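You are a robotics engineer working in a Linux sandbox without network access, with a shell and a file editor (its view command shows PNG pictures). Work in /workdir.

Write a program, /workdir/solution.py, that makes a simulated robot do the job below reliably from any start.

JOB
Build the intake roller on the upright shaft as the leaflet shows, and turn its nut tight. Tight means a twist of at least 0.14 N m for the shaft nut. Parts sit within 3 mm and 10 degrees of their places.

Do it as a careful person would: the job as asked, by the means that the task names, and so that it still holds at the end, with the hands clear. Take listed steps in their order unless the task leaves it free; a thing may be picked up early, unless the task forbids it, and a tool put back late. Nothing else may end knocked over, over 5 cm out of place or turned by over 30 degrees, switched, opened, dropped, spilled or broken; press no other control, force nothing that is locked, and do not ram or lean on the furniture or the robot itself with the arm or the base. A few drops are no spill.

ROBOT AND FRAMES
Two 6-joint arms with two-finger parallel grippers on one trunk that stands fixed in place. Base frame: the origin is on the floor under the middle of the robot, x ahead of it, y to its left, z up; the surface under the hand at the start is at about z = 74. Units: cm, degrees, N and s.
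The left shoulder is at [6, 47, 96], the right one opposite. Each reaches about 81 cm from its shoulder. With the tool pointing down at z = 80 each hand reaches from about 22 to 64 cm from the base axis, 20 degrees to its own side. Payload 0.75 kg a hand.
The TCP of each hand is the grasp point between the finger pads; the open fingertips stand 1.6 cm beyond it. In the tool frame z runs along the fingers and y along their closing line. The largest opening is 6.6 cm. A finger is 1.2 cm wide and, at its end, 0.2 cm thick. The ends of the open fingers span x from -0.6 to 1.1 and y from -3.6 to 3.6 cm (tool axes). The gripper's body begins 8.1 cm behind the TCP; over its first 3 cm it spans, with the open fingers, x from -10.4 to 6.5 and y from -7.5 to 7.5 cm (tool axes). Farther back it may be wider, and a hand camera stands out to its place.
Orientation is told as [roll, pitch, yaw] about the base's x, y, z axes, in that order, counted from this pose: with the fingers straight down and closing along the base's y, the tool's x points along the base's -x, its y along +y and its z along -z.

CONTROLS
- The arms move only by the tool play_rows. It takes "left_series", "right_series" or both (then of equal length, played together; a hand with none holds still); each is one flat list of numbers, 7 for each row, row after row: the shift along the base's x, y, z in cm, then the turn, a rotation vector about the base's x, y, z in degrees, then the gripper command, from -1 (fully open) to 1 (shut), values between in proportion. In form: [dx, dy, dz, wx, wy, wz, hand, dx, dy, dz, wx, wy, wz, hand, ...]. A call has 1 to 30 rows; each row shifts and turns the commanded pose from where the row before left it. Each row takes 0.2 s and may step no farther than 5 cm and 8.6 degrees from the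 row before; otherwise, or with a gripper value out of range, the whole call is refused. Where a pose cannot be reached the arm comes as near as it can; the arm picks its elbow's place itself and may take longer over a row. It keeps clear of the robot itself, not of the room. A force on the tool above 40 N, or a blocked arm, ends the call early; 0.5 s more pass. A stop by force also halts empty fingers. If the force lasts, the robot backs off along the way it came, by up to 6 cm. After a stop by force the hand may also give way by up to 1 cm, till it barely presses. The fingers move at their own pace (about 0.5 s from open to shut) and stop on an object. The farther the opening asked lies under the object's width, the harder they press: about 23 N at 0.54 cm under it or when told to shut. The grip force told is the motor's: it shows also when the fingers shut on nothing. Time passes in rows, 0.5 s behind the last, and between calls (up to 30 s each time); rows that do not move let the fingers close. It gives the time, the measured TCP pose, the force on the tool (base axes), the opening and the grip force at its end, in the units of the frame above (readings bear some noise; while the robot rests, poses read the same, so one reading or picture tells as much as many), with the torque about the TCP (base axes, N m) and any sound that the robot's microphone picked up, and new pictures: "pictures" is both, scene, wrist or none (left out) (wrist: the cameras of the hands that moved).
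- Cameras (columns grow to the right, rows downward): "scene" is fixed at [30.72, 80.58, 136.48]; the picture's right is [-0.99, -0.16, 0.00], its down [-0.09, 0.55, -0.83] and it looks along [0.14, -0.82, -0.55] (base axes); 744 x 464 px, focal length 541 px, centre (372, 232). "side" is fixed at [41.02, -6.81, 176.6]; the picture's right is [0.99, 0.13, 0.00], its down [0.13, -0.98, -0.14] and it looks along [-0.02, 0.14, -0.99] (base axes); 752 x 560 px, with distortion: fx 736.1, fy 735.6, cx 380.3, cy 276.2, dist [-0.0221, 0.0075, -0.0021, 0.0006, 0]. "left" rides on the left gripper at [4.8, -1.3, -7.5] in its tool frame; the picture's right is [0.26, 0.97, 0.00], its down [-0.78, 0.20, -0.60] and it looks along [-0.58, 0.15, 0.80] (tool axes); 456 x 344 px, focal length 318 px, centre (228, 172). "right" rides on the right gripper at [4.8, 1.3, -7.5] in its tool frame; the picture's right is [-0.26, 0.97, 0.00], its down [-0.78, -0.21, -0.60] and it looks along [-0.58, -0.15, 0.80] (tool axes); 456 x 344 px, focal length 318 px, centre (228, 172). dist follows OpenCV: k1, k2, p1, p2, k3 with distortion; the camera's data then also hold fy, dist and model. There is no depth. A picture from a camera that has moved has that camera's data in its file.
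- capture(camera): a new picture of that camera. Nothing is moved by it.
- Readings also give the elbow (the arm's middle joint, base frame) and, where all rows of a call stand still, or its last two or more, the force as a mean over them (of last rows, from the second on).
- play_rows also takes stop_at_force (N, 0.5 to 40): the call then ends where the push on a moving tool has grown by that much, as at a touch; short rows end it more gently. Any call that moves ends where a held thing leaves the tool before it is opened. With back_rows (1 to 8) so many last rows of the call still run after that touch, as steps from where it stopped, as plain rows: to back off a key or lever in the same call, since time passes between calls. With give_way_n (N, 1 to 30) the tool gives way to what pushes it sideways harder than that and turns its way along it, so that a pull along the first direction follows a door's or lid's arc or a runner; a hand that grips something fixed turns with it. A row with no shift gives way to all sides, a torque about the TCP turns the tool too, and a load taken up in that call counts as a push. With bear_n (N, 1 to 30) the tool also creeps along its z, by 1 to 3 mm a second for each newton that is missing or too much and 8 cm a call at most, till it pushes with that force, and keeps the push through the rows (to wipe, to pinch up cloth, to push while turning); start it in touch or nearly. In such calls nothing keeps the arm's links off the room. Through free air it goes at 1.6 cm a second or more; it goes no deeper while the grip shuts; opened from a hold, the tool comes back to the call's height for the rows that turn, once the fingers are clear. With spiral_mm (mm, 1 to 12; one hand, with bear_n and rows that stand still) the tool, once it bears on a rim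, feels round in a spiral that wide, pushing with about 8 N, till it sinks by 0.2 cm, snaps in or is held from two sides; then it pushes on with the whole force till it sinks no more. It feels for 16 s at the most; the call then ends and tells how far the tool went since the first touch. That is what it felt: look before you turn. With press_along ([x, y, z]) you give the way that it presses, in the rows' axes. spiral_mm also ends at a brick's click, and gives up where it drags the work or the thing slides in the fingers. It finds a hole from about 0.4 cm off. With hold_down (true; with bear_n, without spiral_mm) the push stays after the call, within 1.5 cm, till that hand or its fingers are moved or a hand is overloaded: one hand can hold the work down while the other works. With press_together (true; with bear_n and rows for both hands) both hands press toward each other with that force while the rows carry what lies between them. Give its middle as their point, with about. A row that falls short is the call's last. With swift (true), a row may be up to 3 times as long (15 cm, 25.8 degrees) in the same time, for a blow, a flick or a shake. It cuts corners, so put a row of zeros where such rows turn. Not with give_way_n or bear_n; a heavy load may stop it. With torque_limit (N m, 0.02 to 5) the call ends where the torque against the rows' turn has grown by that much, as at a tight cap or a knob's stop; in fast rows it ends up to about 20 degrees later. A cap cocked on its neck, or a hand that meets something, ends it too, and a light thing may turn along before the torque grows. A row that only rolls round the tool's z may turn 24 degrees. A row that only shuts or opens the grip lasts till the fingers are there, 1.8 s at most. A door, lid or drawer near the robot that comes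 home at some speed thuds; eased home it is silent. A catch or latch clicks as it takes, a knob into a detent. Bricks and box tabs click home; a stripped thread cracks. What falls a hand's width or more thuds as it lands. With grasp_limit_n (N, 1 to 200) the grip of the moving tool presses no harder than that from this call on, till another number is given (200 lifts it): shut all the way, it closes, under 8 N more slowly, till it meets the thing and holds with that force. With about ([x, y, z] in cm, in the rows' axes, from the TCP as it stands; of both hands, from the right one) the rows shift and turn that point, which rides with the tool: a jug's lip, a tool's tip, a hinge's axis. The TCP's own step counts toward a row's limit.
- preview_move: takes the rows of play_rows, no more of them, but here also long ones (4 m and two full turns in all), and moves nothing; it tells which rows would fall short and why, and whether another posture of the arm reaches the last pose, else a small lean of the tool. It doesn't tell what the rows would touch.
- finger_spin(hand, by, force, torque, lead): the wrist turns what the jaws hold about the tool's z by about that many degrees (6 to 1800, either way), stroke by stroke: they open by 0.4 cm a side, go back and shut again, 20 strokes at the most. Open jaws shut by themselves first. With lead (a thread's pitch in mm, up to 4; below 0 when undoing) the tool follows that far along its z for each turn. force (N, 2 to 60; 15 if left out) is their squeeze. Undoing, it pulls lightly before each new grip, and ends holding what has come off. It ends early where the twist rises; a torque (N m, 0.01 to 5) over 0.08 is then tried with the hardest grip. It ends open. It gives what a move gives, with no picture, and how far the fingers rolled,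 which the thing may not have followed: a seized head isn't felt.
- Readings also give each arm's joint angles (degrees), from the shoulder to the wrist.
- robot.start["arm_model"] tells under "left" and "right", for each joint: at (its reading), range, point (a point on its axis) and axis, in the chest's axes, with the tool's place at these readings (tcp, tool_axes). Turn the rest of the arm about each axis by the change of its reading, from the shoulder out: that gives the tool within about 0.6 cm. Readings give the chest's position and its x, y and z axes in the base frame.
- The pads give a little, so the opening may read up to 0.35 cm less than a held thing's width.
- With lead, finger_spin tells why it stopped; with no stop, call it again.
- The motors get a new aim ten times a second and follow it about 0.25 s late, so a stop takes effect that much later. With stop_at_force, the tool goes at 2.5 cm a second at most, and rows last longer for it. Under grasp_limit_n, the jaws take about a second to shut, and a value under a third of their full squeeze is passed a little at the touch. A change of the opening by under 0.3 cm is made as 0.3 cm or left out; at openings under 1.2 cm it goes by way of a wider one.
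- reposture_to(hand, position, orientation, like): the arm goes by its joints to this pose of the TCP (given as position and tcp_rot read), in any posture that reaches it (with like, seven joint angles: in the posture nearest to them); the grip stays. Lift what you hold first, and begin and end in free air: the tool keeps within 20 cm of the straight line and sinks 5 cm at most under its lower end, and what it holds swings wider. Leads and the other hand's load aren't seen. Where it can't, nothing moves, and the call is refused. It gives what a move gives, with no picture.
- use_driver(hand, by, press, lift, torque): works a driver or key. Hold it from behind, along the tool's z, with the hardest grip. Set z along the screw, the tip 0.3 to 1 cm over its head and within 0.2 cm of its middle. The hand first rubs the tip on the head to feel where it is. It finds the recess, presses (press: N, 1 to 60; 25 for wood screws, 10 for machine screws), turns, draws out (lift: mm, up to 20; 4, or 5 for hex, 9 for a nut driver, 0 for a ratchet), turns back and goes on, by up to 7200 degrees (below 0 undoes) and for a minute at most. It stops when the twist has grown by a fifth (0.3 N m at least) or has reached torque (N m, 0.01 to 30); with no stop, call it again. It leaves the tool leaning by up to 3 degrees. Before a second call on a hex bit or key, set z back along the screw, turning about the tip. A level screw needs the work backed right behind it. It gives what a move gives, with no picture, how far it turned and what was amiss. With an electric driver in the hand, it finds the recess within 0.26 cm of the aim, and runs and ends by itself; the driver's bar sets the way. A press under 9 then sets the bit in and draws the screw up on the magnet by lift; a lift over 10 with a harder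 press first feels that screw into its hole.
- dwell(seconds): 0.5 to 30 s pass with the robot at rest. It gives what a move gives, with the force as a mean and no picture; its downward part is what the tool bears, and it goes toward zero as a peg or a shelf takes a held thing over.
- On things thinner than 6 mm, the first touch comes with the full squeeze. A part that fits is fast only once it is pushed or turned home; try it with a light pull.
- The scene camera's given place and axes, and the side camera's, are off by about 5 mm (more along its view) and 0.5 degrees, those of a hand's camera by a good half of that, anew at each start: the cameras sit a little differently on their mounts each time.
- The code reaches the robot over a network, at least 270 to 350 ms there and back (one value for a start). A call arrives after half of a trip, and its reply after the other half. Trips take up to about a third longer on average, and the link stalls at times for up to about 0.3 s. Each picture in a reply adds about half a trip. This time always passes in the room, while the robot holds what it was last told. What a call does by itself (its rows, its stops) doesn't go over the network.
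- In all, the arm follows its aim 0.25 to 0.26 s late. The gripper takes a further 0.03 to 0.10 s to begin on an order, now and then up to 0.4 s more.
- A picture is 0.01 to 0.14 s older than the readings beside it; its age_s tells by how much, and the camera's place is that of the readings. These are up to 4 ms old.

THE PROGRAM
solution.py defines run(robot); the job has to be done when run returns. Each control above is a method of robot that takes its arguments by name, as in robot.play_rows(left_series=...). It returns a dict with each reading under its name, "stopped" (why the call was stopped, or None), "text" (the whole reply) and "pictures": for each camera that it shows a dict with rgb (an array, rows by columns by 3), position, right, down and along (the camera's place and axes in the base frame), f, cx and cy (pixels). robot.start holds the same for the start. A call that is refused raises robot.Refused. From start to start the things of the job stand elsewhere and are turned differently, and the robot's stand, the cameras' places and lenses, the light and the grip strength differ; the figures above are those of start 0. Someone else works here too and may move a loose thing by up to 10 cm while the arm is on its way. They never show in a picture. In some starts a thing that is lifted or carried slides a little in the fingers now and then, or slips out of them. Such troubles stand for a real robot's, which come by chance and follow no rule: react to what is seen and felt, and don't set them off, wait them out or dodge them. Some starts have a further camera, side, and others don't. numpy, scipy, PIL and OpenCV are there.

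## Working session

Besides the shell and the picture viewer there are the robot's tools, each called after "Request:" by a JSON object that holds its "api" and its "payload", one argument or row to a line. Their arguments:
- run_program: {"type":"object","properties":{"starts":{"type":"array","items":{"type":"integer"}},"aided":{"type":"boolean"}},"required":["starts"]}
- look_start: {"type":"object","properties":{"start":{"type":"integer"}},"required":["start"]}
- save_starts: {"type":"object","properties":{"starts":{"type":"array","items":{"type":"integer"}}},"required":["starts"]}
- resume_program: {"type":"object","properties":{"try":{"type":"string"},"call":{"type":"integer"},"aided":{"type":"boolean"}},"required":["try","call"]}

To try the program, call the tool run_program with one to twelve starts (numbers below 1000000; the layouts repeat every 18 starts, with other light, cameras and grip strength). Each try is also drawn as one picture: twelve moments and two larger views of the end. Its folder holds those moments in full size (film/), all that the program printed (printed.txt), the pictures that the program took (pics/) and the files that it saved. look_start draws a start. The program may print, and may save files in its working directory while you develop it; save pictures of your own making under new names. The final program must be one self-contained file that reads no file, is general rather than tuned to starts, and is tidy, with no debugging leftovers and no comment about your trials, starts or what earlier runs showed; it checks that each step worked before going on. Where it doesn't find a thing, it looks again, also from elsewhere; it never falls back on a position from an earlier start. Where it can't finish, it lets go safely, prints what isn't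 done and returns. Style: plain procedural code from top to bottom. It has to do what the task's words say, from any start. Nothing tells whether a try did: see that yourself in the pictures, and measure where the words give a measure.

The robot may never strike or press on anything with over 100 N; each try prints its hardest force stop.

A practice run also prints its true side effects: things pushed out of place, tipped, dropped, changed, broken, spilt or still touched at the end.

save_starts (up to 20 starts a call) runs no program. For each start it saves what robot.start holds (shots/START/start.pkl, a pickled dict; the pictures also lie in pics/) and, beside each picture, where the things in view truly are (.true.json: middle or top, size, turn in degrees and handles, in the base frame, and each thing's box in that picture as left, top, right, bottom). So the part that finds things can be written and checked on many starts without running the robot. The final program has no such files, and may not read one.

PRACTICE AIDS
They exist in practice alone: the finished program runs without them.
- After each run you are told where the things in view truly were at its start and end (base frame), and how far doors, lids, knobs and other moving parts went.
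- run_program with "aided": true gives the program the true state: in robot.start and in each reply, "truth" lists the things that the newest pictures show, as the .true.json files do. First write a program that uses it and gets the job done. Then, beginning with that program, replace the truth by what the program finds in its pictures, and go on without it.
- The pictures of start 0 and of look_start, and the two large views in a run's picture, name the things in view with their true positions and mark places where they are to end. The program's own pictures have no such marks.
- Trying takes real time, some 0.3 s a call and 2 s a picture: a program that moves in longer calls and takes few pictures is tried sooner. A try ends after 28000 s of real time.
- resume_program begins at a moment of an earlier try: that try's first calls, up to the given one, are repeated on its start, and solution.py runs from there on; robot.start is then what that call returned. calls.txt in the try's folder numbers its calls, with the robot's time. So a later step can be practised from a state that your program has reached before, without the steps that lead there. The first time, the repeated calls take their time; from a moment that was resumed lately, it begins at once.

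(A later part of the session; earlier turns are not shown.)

View /workdir/v/sheet_scene_0.jpg

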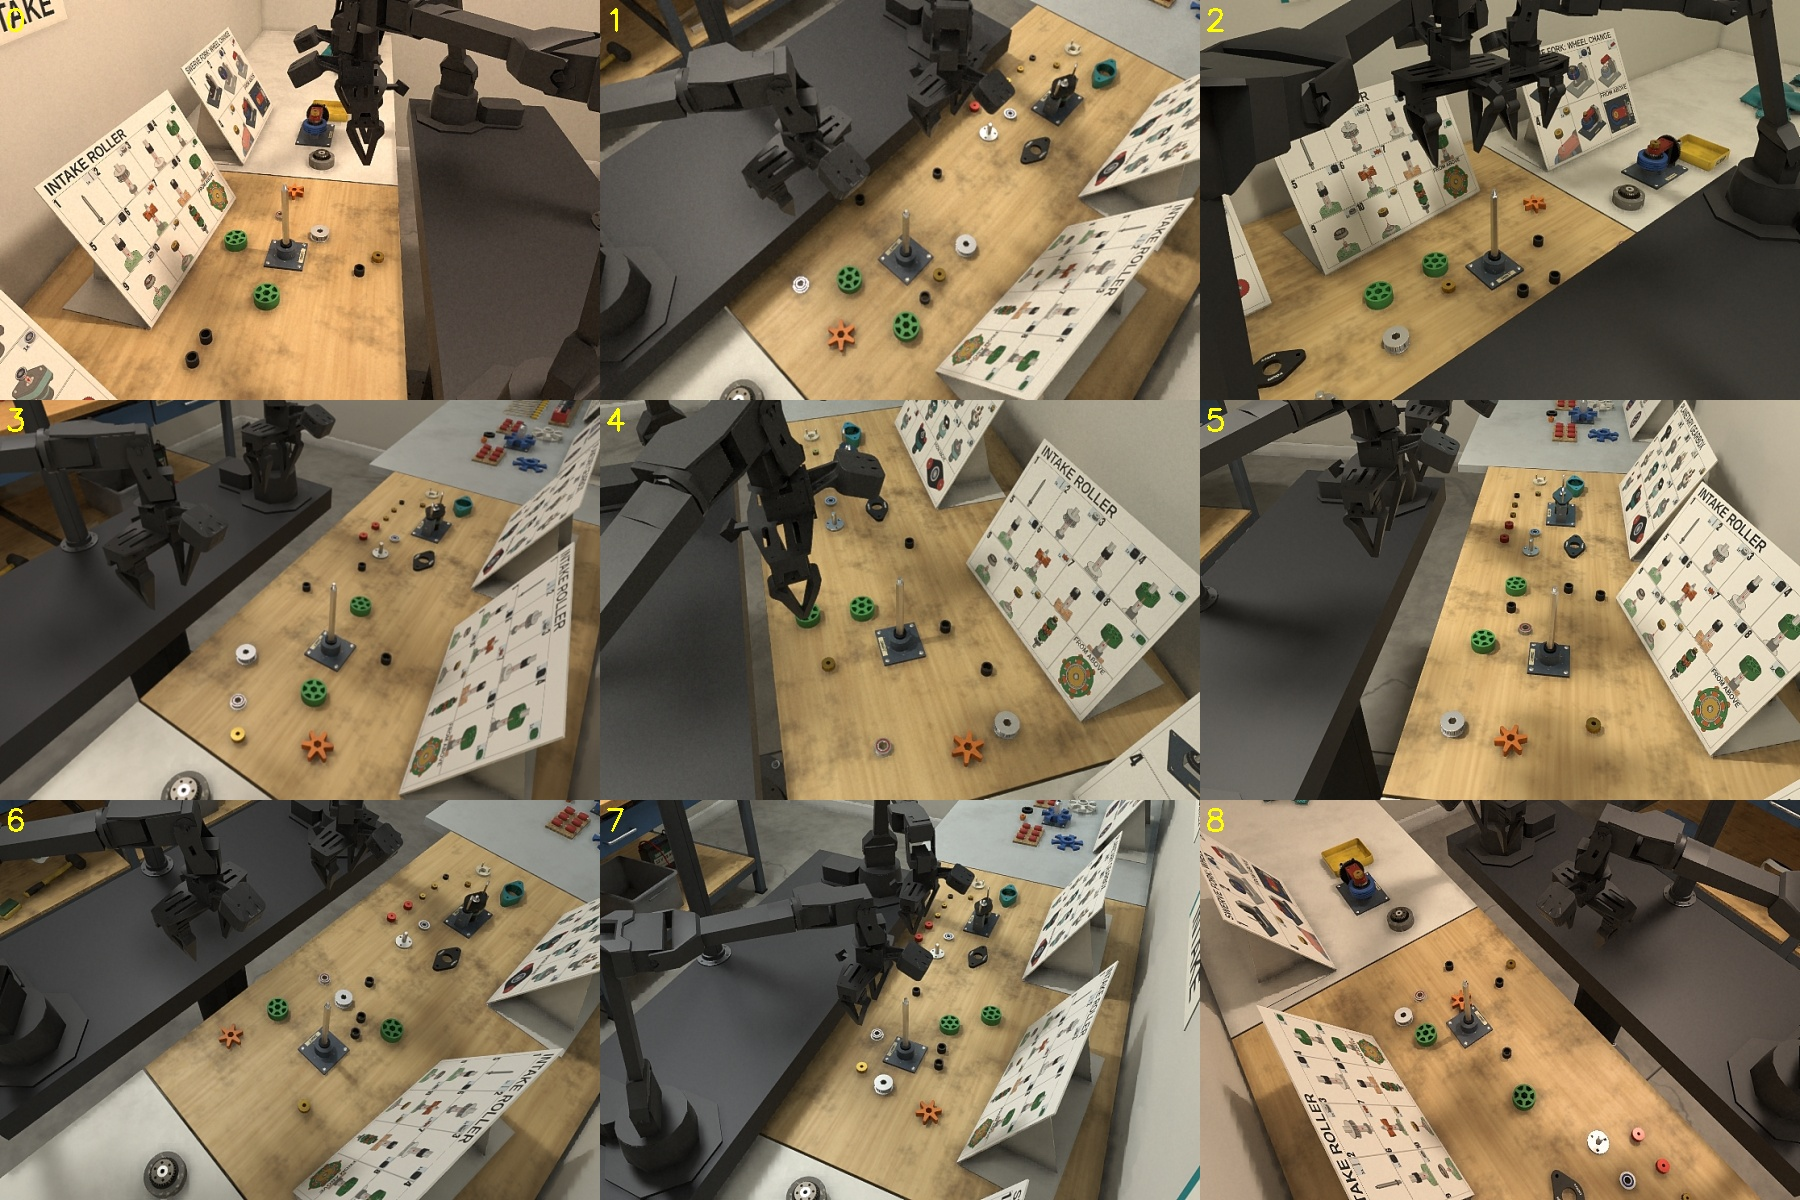

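View /workdir/v/sheet_scene_1.jpg

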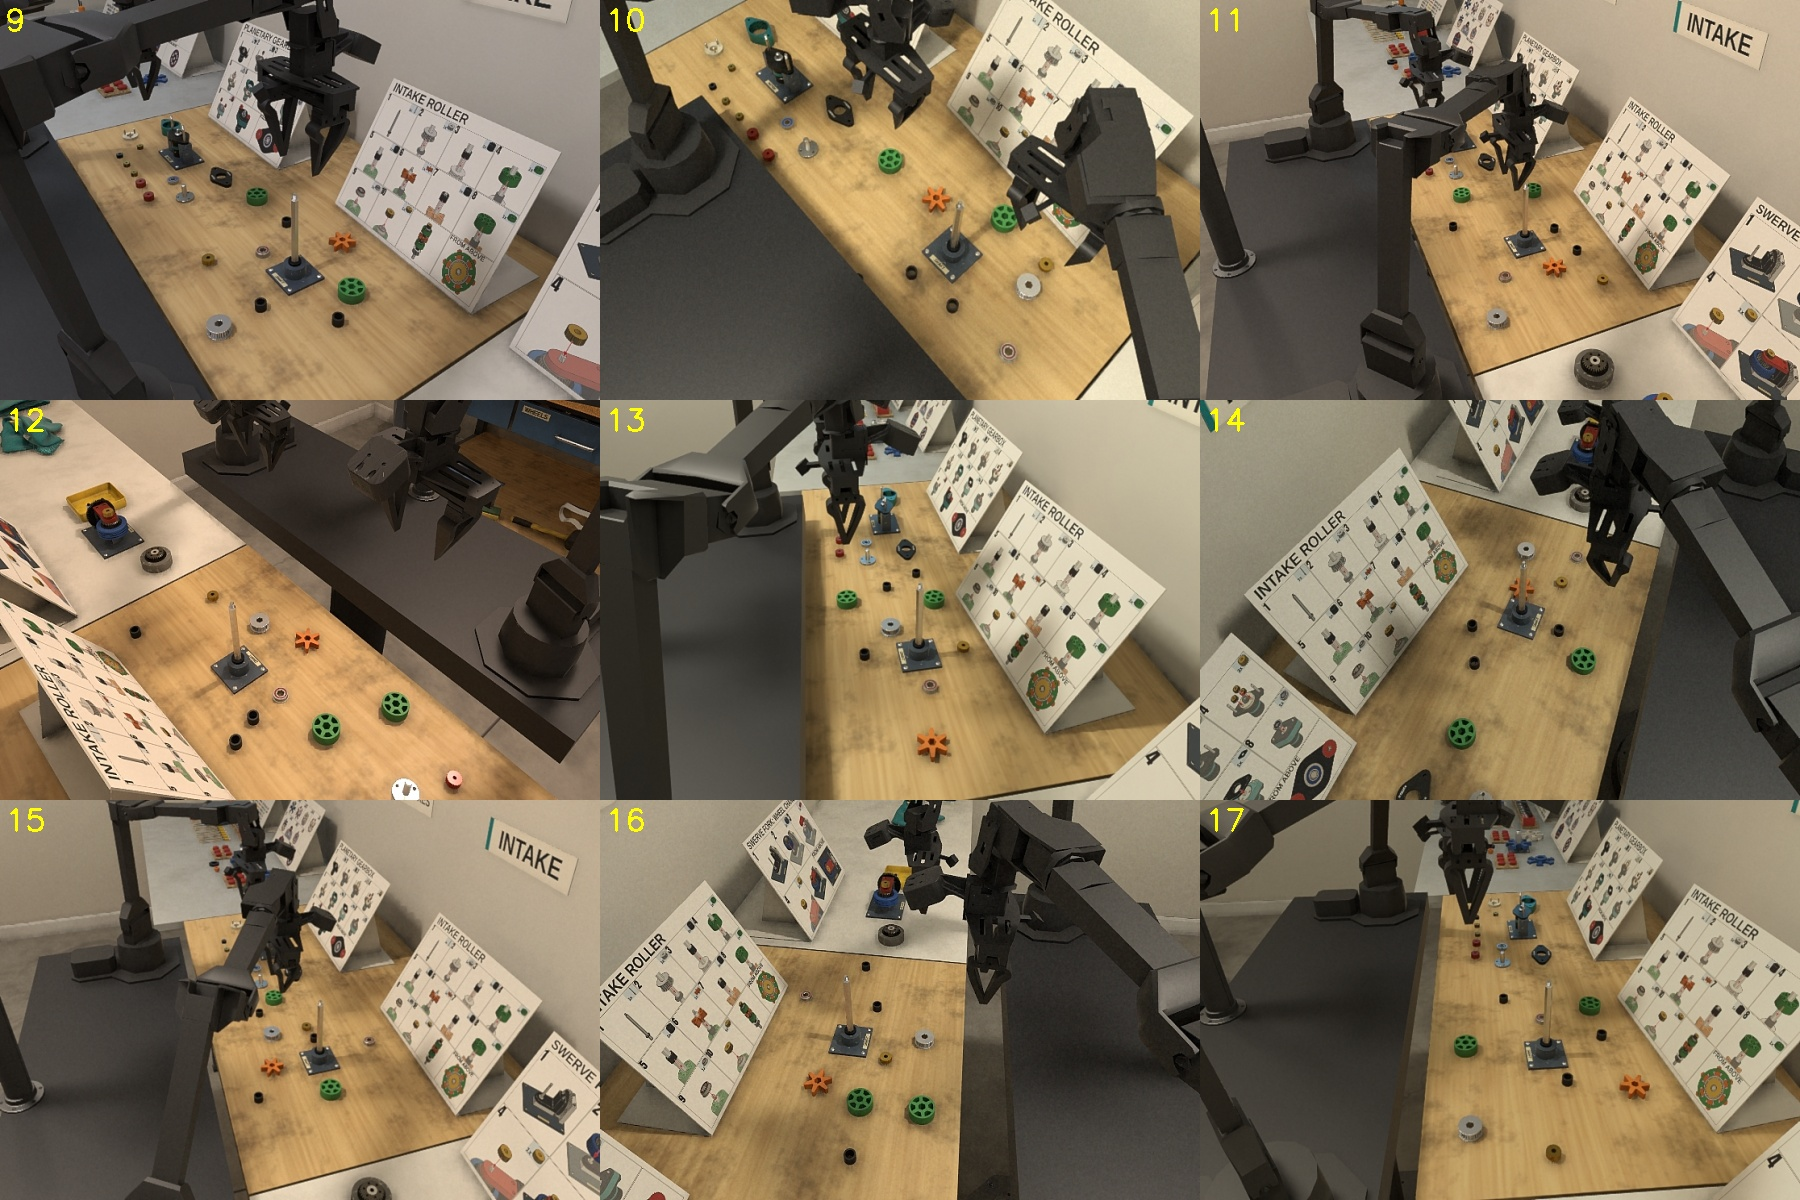

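View /workdir/v/sheet_side_0.jpg

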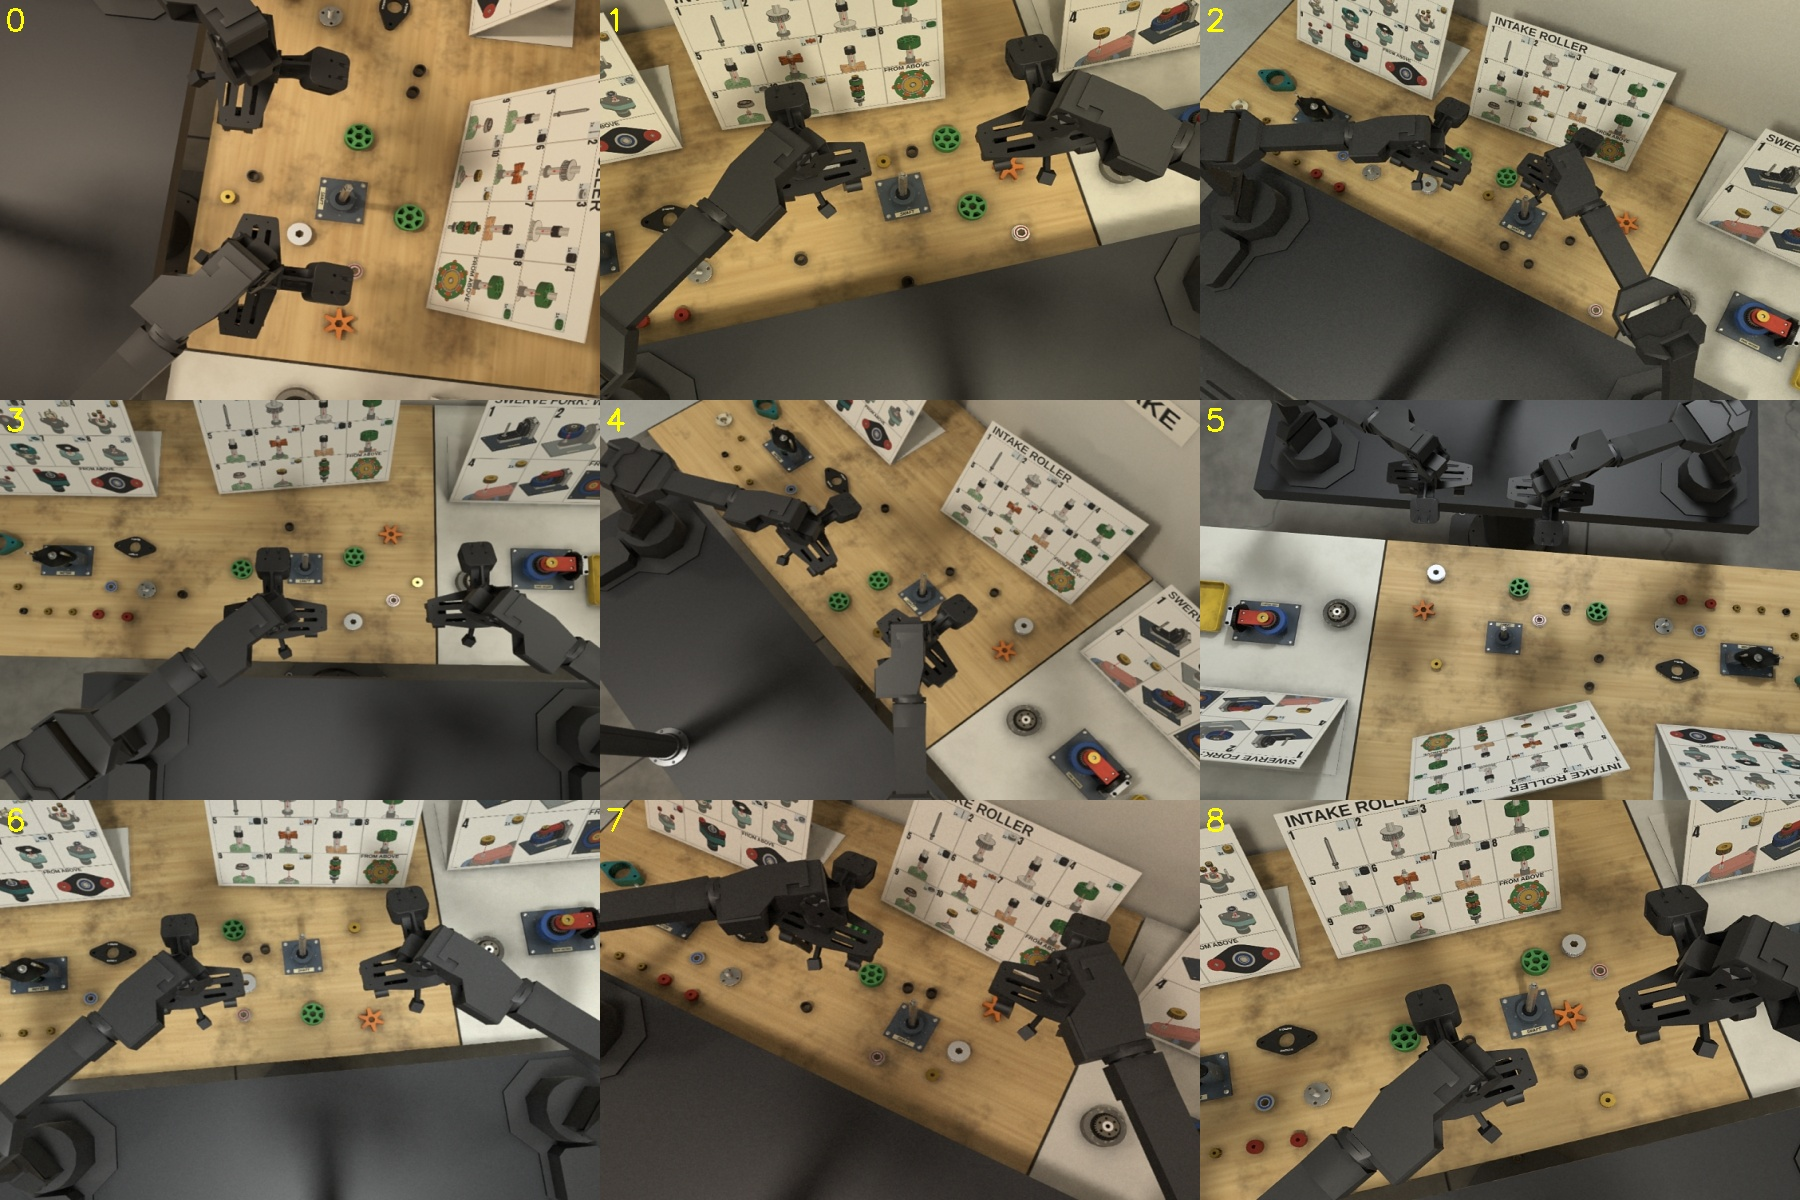

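```bash
cd /workdir; cat > lib0.py <<'E'
import numpy as np, cv2, pickle, os, sys
from scipy.spatial.transform import Rotation as Rot
R0=np.diag([-1.,1.,-1.])
def rpy2R(r): return Rot.from_euler('xyz',r,degrees=True).as_matrix()@R0
def R2rpy(R): return Rot.from_matrix(R@R0.T).as_euler('xyz',degrees=True)
class Bot:
    def __init__(s,robot):
        s.r=robot; s.last=robot.start; s.log=[]
        s.cmd={h:[np.array(s.last[h+'_position'],float),rpy2R(s.last[h+'_tcp_rot'])] for h in('left','right')}
        s.grip={'left':-1,'right':-1}
    def pose(s,h): return np.array(s.last[h+'_position'],float),rpy2R(s.last[h+'_tcp_rot'])
    def rec(s,r,tag=''):
        s.last={**s.last,**r}; s.log.append((tag,r)); return r
    def step(s,h,d,w=(0,0,0),sp=3.,n=None,still=1,**kw):
        d=np.array(d,float);w=np.array(w,float)
        n=n or int(max(1,np.ceil(np.linalg.norm(d)/sp),np.ceil(np.linalg.norm(w)/8.)))
        rows=[list(d/n)+list(w/n)+[s.grip[h]]]*n+[[0]*6+[s.grip[h]]]*still
        while rows:
            part,rows=rows[:30],rows[30:]
            k=dict(kw)
            if rows: k.pop('pictures',None)
            r=s.rec(s.r.play_rows(**{h+'_series':[float(x) for q in part for x in q]},**k))
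        s.cmd[h][0]=s.cmd[h][0]+d; s.cmd[h][1]=Rot.from_rotvec(w,degrees=True).as_matrix()@s.cmd[h][1]
        return r
    def go(s,h,p,rpy,**kw):
        R=rpy2R(rpy) if np.ndim(rpy)==1 else rpy
        p0,Rc=s.pose(h)
        r=s.step(h,np.array(p)-p0,Rot.from_matrix(R@Rc.T).as_rotvec(degrees=True),**kw)
        print(h,'want',np.round(p,2),np.round(R2rpy(R),1),'got',r[h+'_position'],r[h+'_tcp_rot'],'F',r[h+'_ft_force'],'t',r['time'],r['stopped'])
        return r
    def save(s): pickle.dump(s.log,open('log.pkl','wb'))
E
cat lib0.py > solution.py; cat >> solution.py <<'E'
def run(robot):
    print(os.getcwd(), os.path.exists('/workdir/lib0.py'), os.cpu_count())
    print([k for k in robot.start])
    b=Bot(robot)
    b.go('right',[30,-35,105],[0,0,0])
    r=b.go('left',[50,10,108],[0,-10,0],pictures='wrist')
    print(r['text'])
    b.go('left',[56,14,100],[0,-20,-10],pictures='wrist')
    b.go('left',[56,-2,100],[0,-20,-10],pictures='wrist')
    b.go('left',[56,14,95],[0,-10,-10],pictures='wrist')
    b.go('left',[56,-2,95],[0,-10,-10],pictures='wrist')
    b.go('left',[46,8,100],[0,0,0],pictures='wrist')
    b.go('left',[46,8,95],[0,0,0],pictures='both')
    b.go('left',[42,8,95],[0,0,0],pictures='wrist')
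    b.go('left',[38,10,97],[0,-30,0],pictures='wrist')
    b.go('left',[38,10,90],[0,-45,0],pictures='wrist')
    b.go('left',[28,10,90],[0,0,0],pictures='wrist')
    b.go('left',[26.1,6.1,79],[0,0,0],pictures='wrist')
    b.go('left',[29.9,10.8,79],[0,0,0],pictures='wrist')
    b.go('left',[30,20.9,100],[0,0,0])
    b.go('left',[47.5,20.9,100],[0,0,0])
    b.go('left',[47.5,20.9,80],[0,0,0],pictures='wrist')
    b.go('left',[47.5,20.9,102],[0,0,0])
    b.go('left',[35,35,102],[0,0,0])
    b.go('right',[48.3,-15.5,100],[0,0,0])
    b.go('right',[48.3,-15.5,80],[0,0,0],pictures='wrist')
    b.go('right',[49.8,-5.3,80],[0,0,0],pictures='wrist')
    b.go('right',[39.5,-1,85],[0,0,0],pictures='wrist')
    b.save()
E
```

```text
(no output)
```

Request:
{"api": "run_program", "payload": {
  "starts": [0],
  "aided": true
}}

```text
start 0: the program ran to its end; ended at 50 s after 23 calls; force stops 1, the hardest at 40 N; side effects: none; picture: runs/003_start0/film.png
truly, at the start (base frame, cm): belt pulley middle [39.5, 0.5, 74.8], turned -178.0 degrees; black spacer middle [29.9, 10.8, 74.8], turned 72.0 degrees; green intake wheel middle [47.5, 20.9, 75.0], turned 156.0 degrees; black spacer middle [56.9, 36.2, 74.8], turned -22.0 degrees; orange star wheel middle [48.3, -15.5, 74.7], turned -85.0 degrees; black spacer middle [56.2, 31.5, 74.8], turned 69.0 degrees; green intake wheel middle [58.0, 6.0, 75.0], turned 90.0 degrees; roller bearing middle [49.8, -5.3, 74.4], turned -108.0 degrees; shaft nut middle [26.1, 6.1, 74.7], turned 123.0 degrees; roller shaft middle [46.0, 8.0, 83.0], turned -90.0 degrees; worn wheel middle [43.0, -32.0, 75.7], turned -90.0 degrees; output carrier middle [39.5, 46.0, 75.8], turned -50.0 degrees; cover nut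 middle [32.0, 50.0, 74.8], turned -90.0 degrees; axle nut middle [47.0, -47.0, 82.4], turned -90.0 degrees
truly, at the end (base frame, cm): belt pulley middle [39.5, 0.5, 74.8], turned -178.0 degrees; black spacer middle [29.9, 10.8, 74.8], turned 72.0 degrees; green intake wheel middle [47.5, 20.9, 75.0], turned 156.0 degrees; black spacer middle [56.9, 36.2, 74.8], turned -22.0 degrees; orange star wheel middle [48.3, -15.5, 74.7], turned -85.0 degrees; black spacer middle [56.2, 31.5, 74.8], turned 69.0 degrees; green intake wheel middle [58.0, 6.0, 75.0], turned 90.0 degrees; roller bearing middle [49.8, -5.3, 74.4], turned -108.0 degrees; shaft nut middle [26.1, 6.1, 74.7], turned 123.0 degrees; roller shaft middle [46.0, 8.0, 83.0], turned -90.0 degrees; worn wheel middle [43.0, -32.0, 75.7], turned -90.0 degrees; output carrier middle [39.5, 46.0, 75.8], turned -50.0 degrees; cover nut middle [32.0, 50.0, 74.8], turned -90.0 degrees; roller leaflet middle [74.4, 9.2, 87.3], turned -95.0 degrees; gearbox cover middle [51.0, 49.5, 74.4], turned -95.0 degrees
 -10.] got [56.03, 13.96, 98.88] [0.0, -19.0, -9.8] F [7.5, -6.2, 2.5] t 7.2 None
left want [ 56  -2 100] [  0. -20. -10.] got [55.79, 9.85, 100.14] [-0.4, -19.8, -10.2] F [-2.6, 1.6, 0.5] t 8.8 None
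left want [56 14 95] [  0. -10. -10.] got [56.28, 14.16, 93.72] [0.3, -9.5, -9.4] F [8.8, -6.3, 1.3] t 10.7 None
left want [56 -2 95] [  0. -10. -10.] got [55.92, 12.36, 95.1] [-0.3, -10.2, -9.8] F [-4.6, 2.7, -0.1] t 12.0 None
left want [ 46   8 100] [0. 0. 0.] got [46.01, 8.15, 98.31] [1.6, 0.5, -0.1] F [2.6, -2.6, -3.1] t 14.0 None
left want [46  8 95] [0. 0. 0.] got [46.19, 7.96, 97.54] [1.5, 0.5, -0.1] F [5.7, -6.3, -0.3] t 15.2 None
left want [42  8 95] [0. 0. 0.] got [41.9, 8.05, 95.26] [-0.1, -0.3, 0.2] F [6.5, -8.3, 1.4] t 17.0 None
left want [38 10 97] [  0. -30.   0.] got [38.14, 10.03, 97.51] [-0.3, -30.1, -0.3] F [3.3, -5.7, 0.4] t 19.0 None
left want [38 10 90] [  0. -45.   0.] got [38.01, 10.08, 91.27] [-1.8, -45.8, 0.6] F [0.1, -0.9, 2.2] t 20.8 None
left want [28 10 90] [0. 0. 0.] got [27.6, 10.21, 89.72] [0.5, -0.1, -0.1] F [-2.8, 4.5, 0.2] t 23.2 None
left want [26.1  6.1 79. ] [0. 0. 0.] got [26.13, 6.38, 79.04] [0.5, -0.1, 0.0] F [-1.5, 3.4, 1.1] t 25.2 None
left want [29.9 10.8 79. ] [0. 0. 0.] got [29.87, 10.71, 78.08] [0.8, 0.7, 0.2] F [3.0, -4.9, -3.0] t 26.8 None
left want [ 30.   20.9 100. ] [0. 0. 0.] got [30.1, 20.42, 100.27] [-0.4, 0.2, 0.0] F [0.5, -0.1, -3.5] t 29.9 None
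left want [ 47.5  20.9 100. ] [0. 0. 0.] got [47.44, 20.89, 100.56] [-1.1, -0.5, -0.2] F [-7.2, 3.4, -1.3] t 32.1 None
left want [47.5 20.9 80. ] [0. 0. 0.] got [47.49, 21.03, 80.26] [-0.3, -0.4, 0.1] F [-0.2, 0.3, 1.6] t 34.5 None
left want [ 47.5  20.9 102. ] [0. 0. 0.] got [47.73, 20.78, 100.36] [1.3, 1.8, 0.1] F [0.7, -1.4, -3.1] t 37.3 None
left want [ 35  35 102] [0. 0. 0.] got [35.05, 34.75, 103.37] [-0.8, -0.9, 0.0] F [5.1, -2.2, 1.2] t 39.8 None
right want [ 48.3 -15.5 100. ] [0. 0. 0.] got [48.17, -15.63, 99.79] [0.0, -0.1, 0.3] F [-7.5, -6.4, -2.1] t 42.8 None
right want [ 48.3 -15.5  80. ] [0. 0. 0.] got [48.29, -15.55, 80.35] [0.1, -0.4, -0.3] F [1.0, 1.1, 2.3] t 45.2 None
right want [49.8 -5.3 80. ] [0. 0. 0.] got [50.54, -4.54, 87.51] [4.5, -5.1, 0.3] F [-3.6, -2.7, 2.5] t 48.1 stopped in row 5 (right hand): the force on the tool passed its limit at 40 N (the readings are from after the stop); the commanded pose is now the measured one
right want [39.5 -1.  85. ] [0. 0. 0.] got [39.24, -1.25, 82.77] [-1.2, 0.8, 0.4] F [7.6, 9.7, -1.9] t 50.1 None
```

View /workdir/runs/003_start0/film.png

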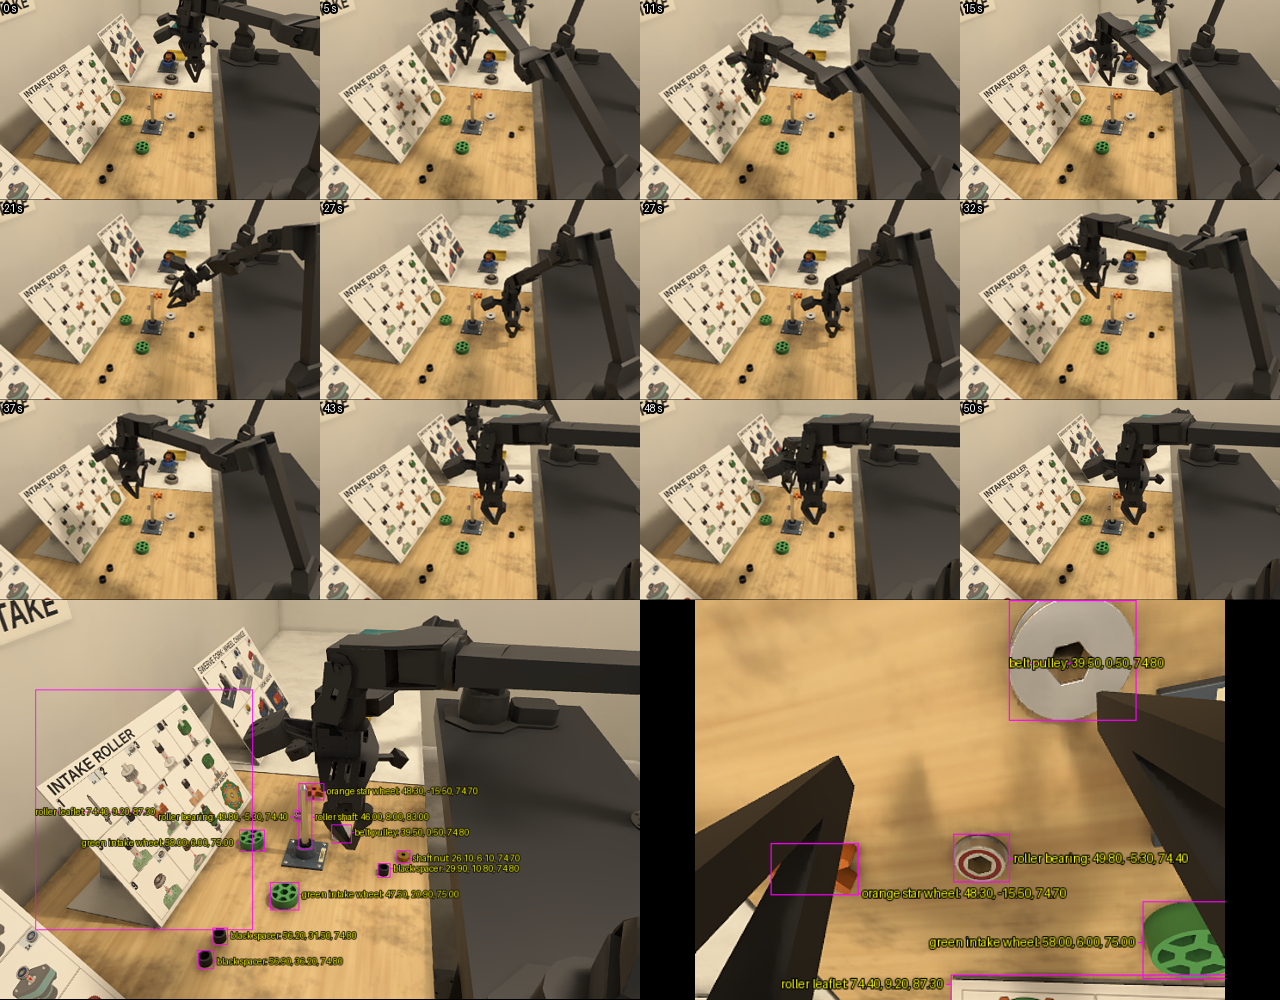

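```bash
cd /workdir/runs/003_start0; ls . pics film; head -c 2500 printed.txt; cat calls.txt | cut -c1-200
```

```text
.:
calls.txt
film
film.png
log.pkl
pics
printed.txt
solution.py

film:
00_0s.png
01_5s.png
02_11s.png
03_15s.png
04_21s.png
05_27s.png
06_27s.png
07_32s.png
08_37s.png
09_43s.png
10_48s.png
11_50s.png

pics:
000_left.json
000_left.png
000_right.json
000_right.png
000_scene.json
000_scene.png
000_side.json
000_side.png
002_left.json
002_left.png
004_left.json
004_left.png
005_left.json
005_left.png
006_left.json
006_left.png
008_left.json
008_left.png
009_left.json
009_left.png
010_left.json
010_left.png
010_scene.json
010_scene.png
011_left.json
011_left.png
012_left.json
012_left.png
013_left.json
013_left.png
015_left.json
015_left.png
016_left.json
016_left.png
017_left.json
017_left.png
022_left.json
022_left.png
028_right.json
028_right.png
029_right.json
029_right.png
031_right.json
031_right.png
/workdir/runs/003_start0 True 2
['stopped', 'text', 'time', 'left_position', 'left_tcp_rot', 'left_ft_force', 'left_moment', 'left_width', 'left_gripper_force', 'left_joint angles', 'left_elbow', 'right_position', 'right_tcp_rot', 'right_ft_force', 'right_moment', 'right_width', 'right_gripper_force', 'right_joint angles', 'right_elbow', 'chest position', 'chest axes', 'truth', 'pictures', 'arm_model']
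right want [ 30 -35 105] [0. 0. 0.] got [30.28, -34.91, 105.41] [0.5, 0.2, -0.1] F [4.1, 2.8, 0.2] t 2.9 None
left want [ 50  10 108] [  0. -10.   0.] got [46.45, 11.2, 107.23] [0.1, -7.9, -0.3] F [-2.5, 2.9, -0.7] t 5.0 None
time: 5.0
left_position: [46.45, 11.2, 107.23]
left_tcp_rot: [0.1, -7.9, -0.3]
left_ft_force: [-2.5, 2.9, -0.7]
left_moment: [-0.09, -0.02, 0.0]
left_width: 6.59
left_gripper_force: 0.1
left_joint angles: [43.5, 46.3, 0.0, 14.7, -5.9, 113.3, 40.5]
left_elbow: [24.7, 29.21, 112.41]
left hand out of reach, approached as far as the arm can: row 6 (row 6: the arm is stretched; short by 0.9 cm and 0.0 degrees)
right_position: [30.25, -34.92, 105.4]
right_tcp_rot: [0.5, 0.2, -0.1]
right_ft_force: [2.8, 2.8, 0.9]
right_moment: [0.01, -0.13, -0.03]
right_width: 6.59
right_gripper_force: 0.0
right_joint angles: [26.1, -16.7, 0.0, 108.7, 0.6, 87.9, 26.2]
right_elbow: [3.4, -48.3, 126.39]
left joints allow a turn about the tool's z of: [210.0, -130.0]
chest position: [-0.02, -0.0, 95.99]
chest axes: [[1.0, 0.0, 0.0], [0.0, 1.0, 0.0], [0.0, 0.0, 1.0]]
left want [ 56  14 100] [  0. -20. -10.] got [56.03, 13.96, 98.88] [0.0, -19.0, -9.8] F [7.5, -6.2, 2.5] t 7.2 None
left want [ 56  -2 100] [  0. -20. -10.] got [55.79, 9.85, 100.14] [-0.4, -19.8, -10.2] F [-2.6, 1.6, 0.5] t 8.8 None
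left want [56 14 95] [  0. -10. -10.] got [56.28, 14.16, 93.72] [0.3, -9.5, -9.4] F [8.8, -6.3, 1.3] t 10.7 None
left want [56 -2 95] [  0. -10. -10.] got [55.92, 12.36, 95.1] [-0.3, -10.2, -9.8] F [-4.6, 2.7, -0.1] t 12.0 None
left want [ 46   8 100] [0. 0. 0.] got [46.01, 8.15, 98.31] [1.6, 0.5, -0.1] F [2.6, -2.6, -3.1] t 14.0 None
left want [46  8 95] [0. 0. 0.] got [46.19, 7.96, 97.54] [1.5, 0.5, -0.1] F [5.7, -6.3, -0.3] t 15.2 None
left want [42  8 95] [0. 0. 0.] got [41.9, 8.05, 95.26] [-0.1, -0.3, 0.2] F [6.5, -8.3, 1.4] t 17.0 None
left want [38 10 97] [  0. -30.   0.] got [38.14, 10.03, 97.51] [-0.3, -30.1, -0.3] F [3.3, -5.7, 0.4] t 19.0 None
left want [38 10 90] [  0. -45.   0.] got [38.01, 10.08, 91.27] [-1.8, -45.8, 0.6] F [0.1, -0.9, 2.2] t 20.8 None
left 1 2.9 s play_rows
2 5.0 s play_rows
3 7.2 s play_rows
4 8.8 s play_rows
5 10.7 s play_rows
6 12.0 s play_rows
7 14.0 s play_rows
8 15.2 s play_rows
9 17.0 s play_rows
10 19.0 s play_rows
11 20.8 s play_rows
12 23.2 s play_rows
13 25.2 s play_rows
14 26.8 s play_rows
15 29.9 s play_rows
16 32.1 s play_rows
17 34.5 s play_rows
18 37.3 s play_rows
19 39.8 s play_rows
20 42.8 s play_rows
21 45.2 s play_rows
22 48.1 s play_rows
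23 50.1 s play_rows
```

```bash
cd /workdir; cat > mont.py <<'E'
import sys,cv2,numpy as np,os
def mont(files,out,cols=3,scale=1.3,rot=False):
    ims=[]
    for f in files:
        im=cv2.imread(f) if isinstance(f,str) else f
        if rot: im=im[::-1,::-1]
        im=cv2.resize(im,(int(456*scale),int(344*scale)),interpolation=cv2.INTER_CUBIC)
        if isinstance(f,str): cv2.putText(im,os.path.basename(f)[:-4],(4,16),0,.55,(255,255,0),1)
        ims.append(im)
    while len(ims)%cols: ims.append(ims[0]*0)
    cv2.imwrite(out,np.vstack([np.hstack(ims[i:i+cols]) for i in range(0,len(ims),cols)]))
if __name__=='__main__':
    mont(sys.argv[5:],sys.argv[1],int(sys.argv[2]),float(sys.argv[3]),int(sys.argv[4]))
E
P=runs/003_start0/pics; python3 mont.py v/a.jpg 2 2 1 $P/002_left.png $P/004_left.png $P/005_left.png $P/008_left.png;  python3 mont.py v/b.jpg 3 1.4 0 $P/009_left.png $P/01[1-3]_left.png $P/01[5-7]_left.png $P/022_left.png $P/028_right.png
```

```text
(no output)
```

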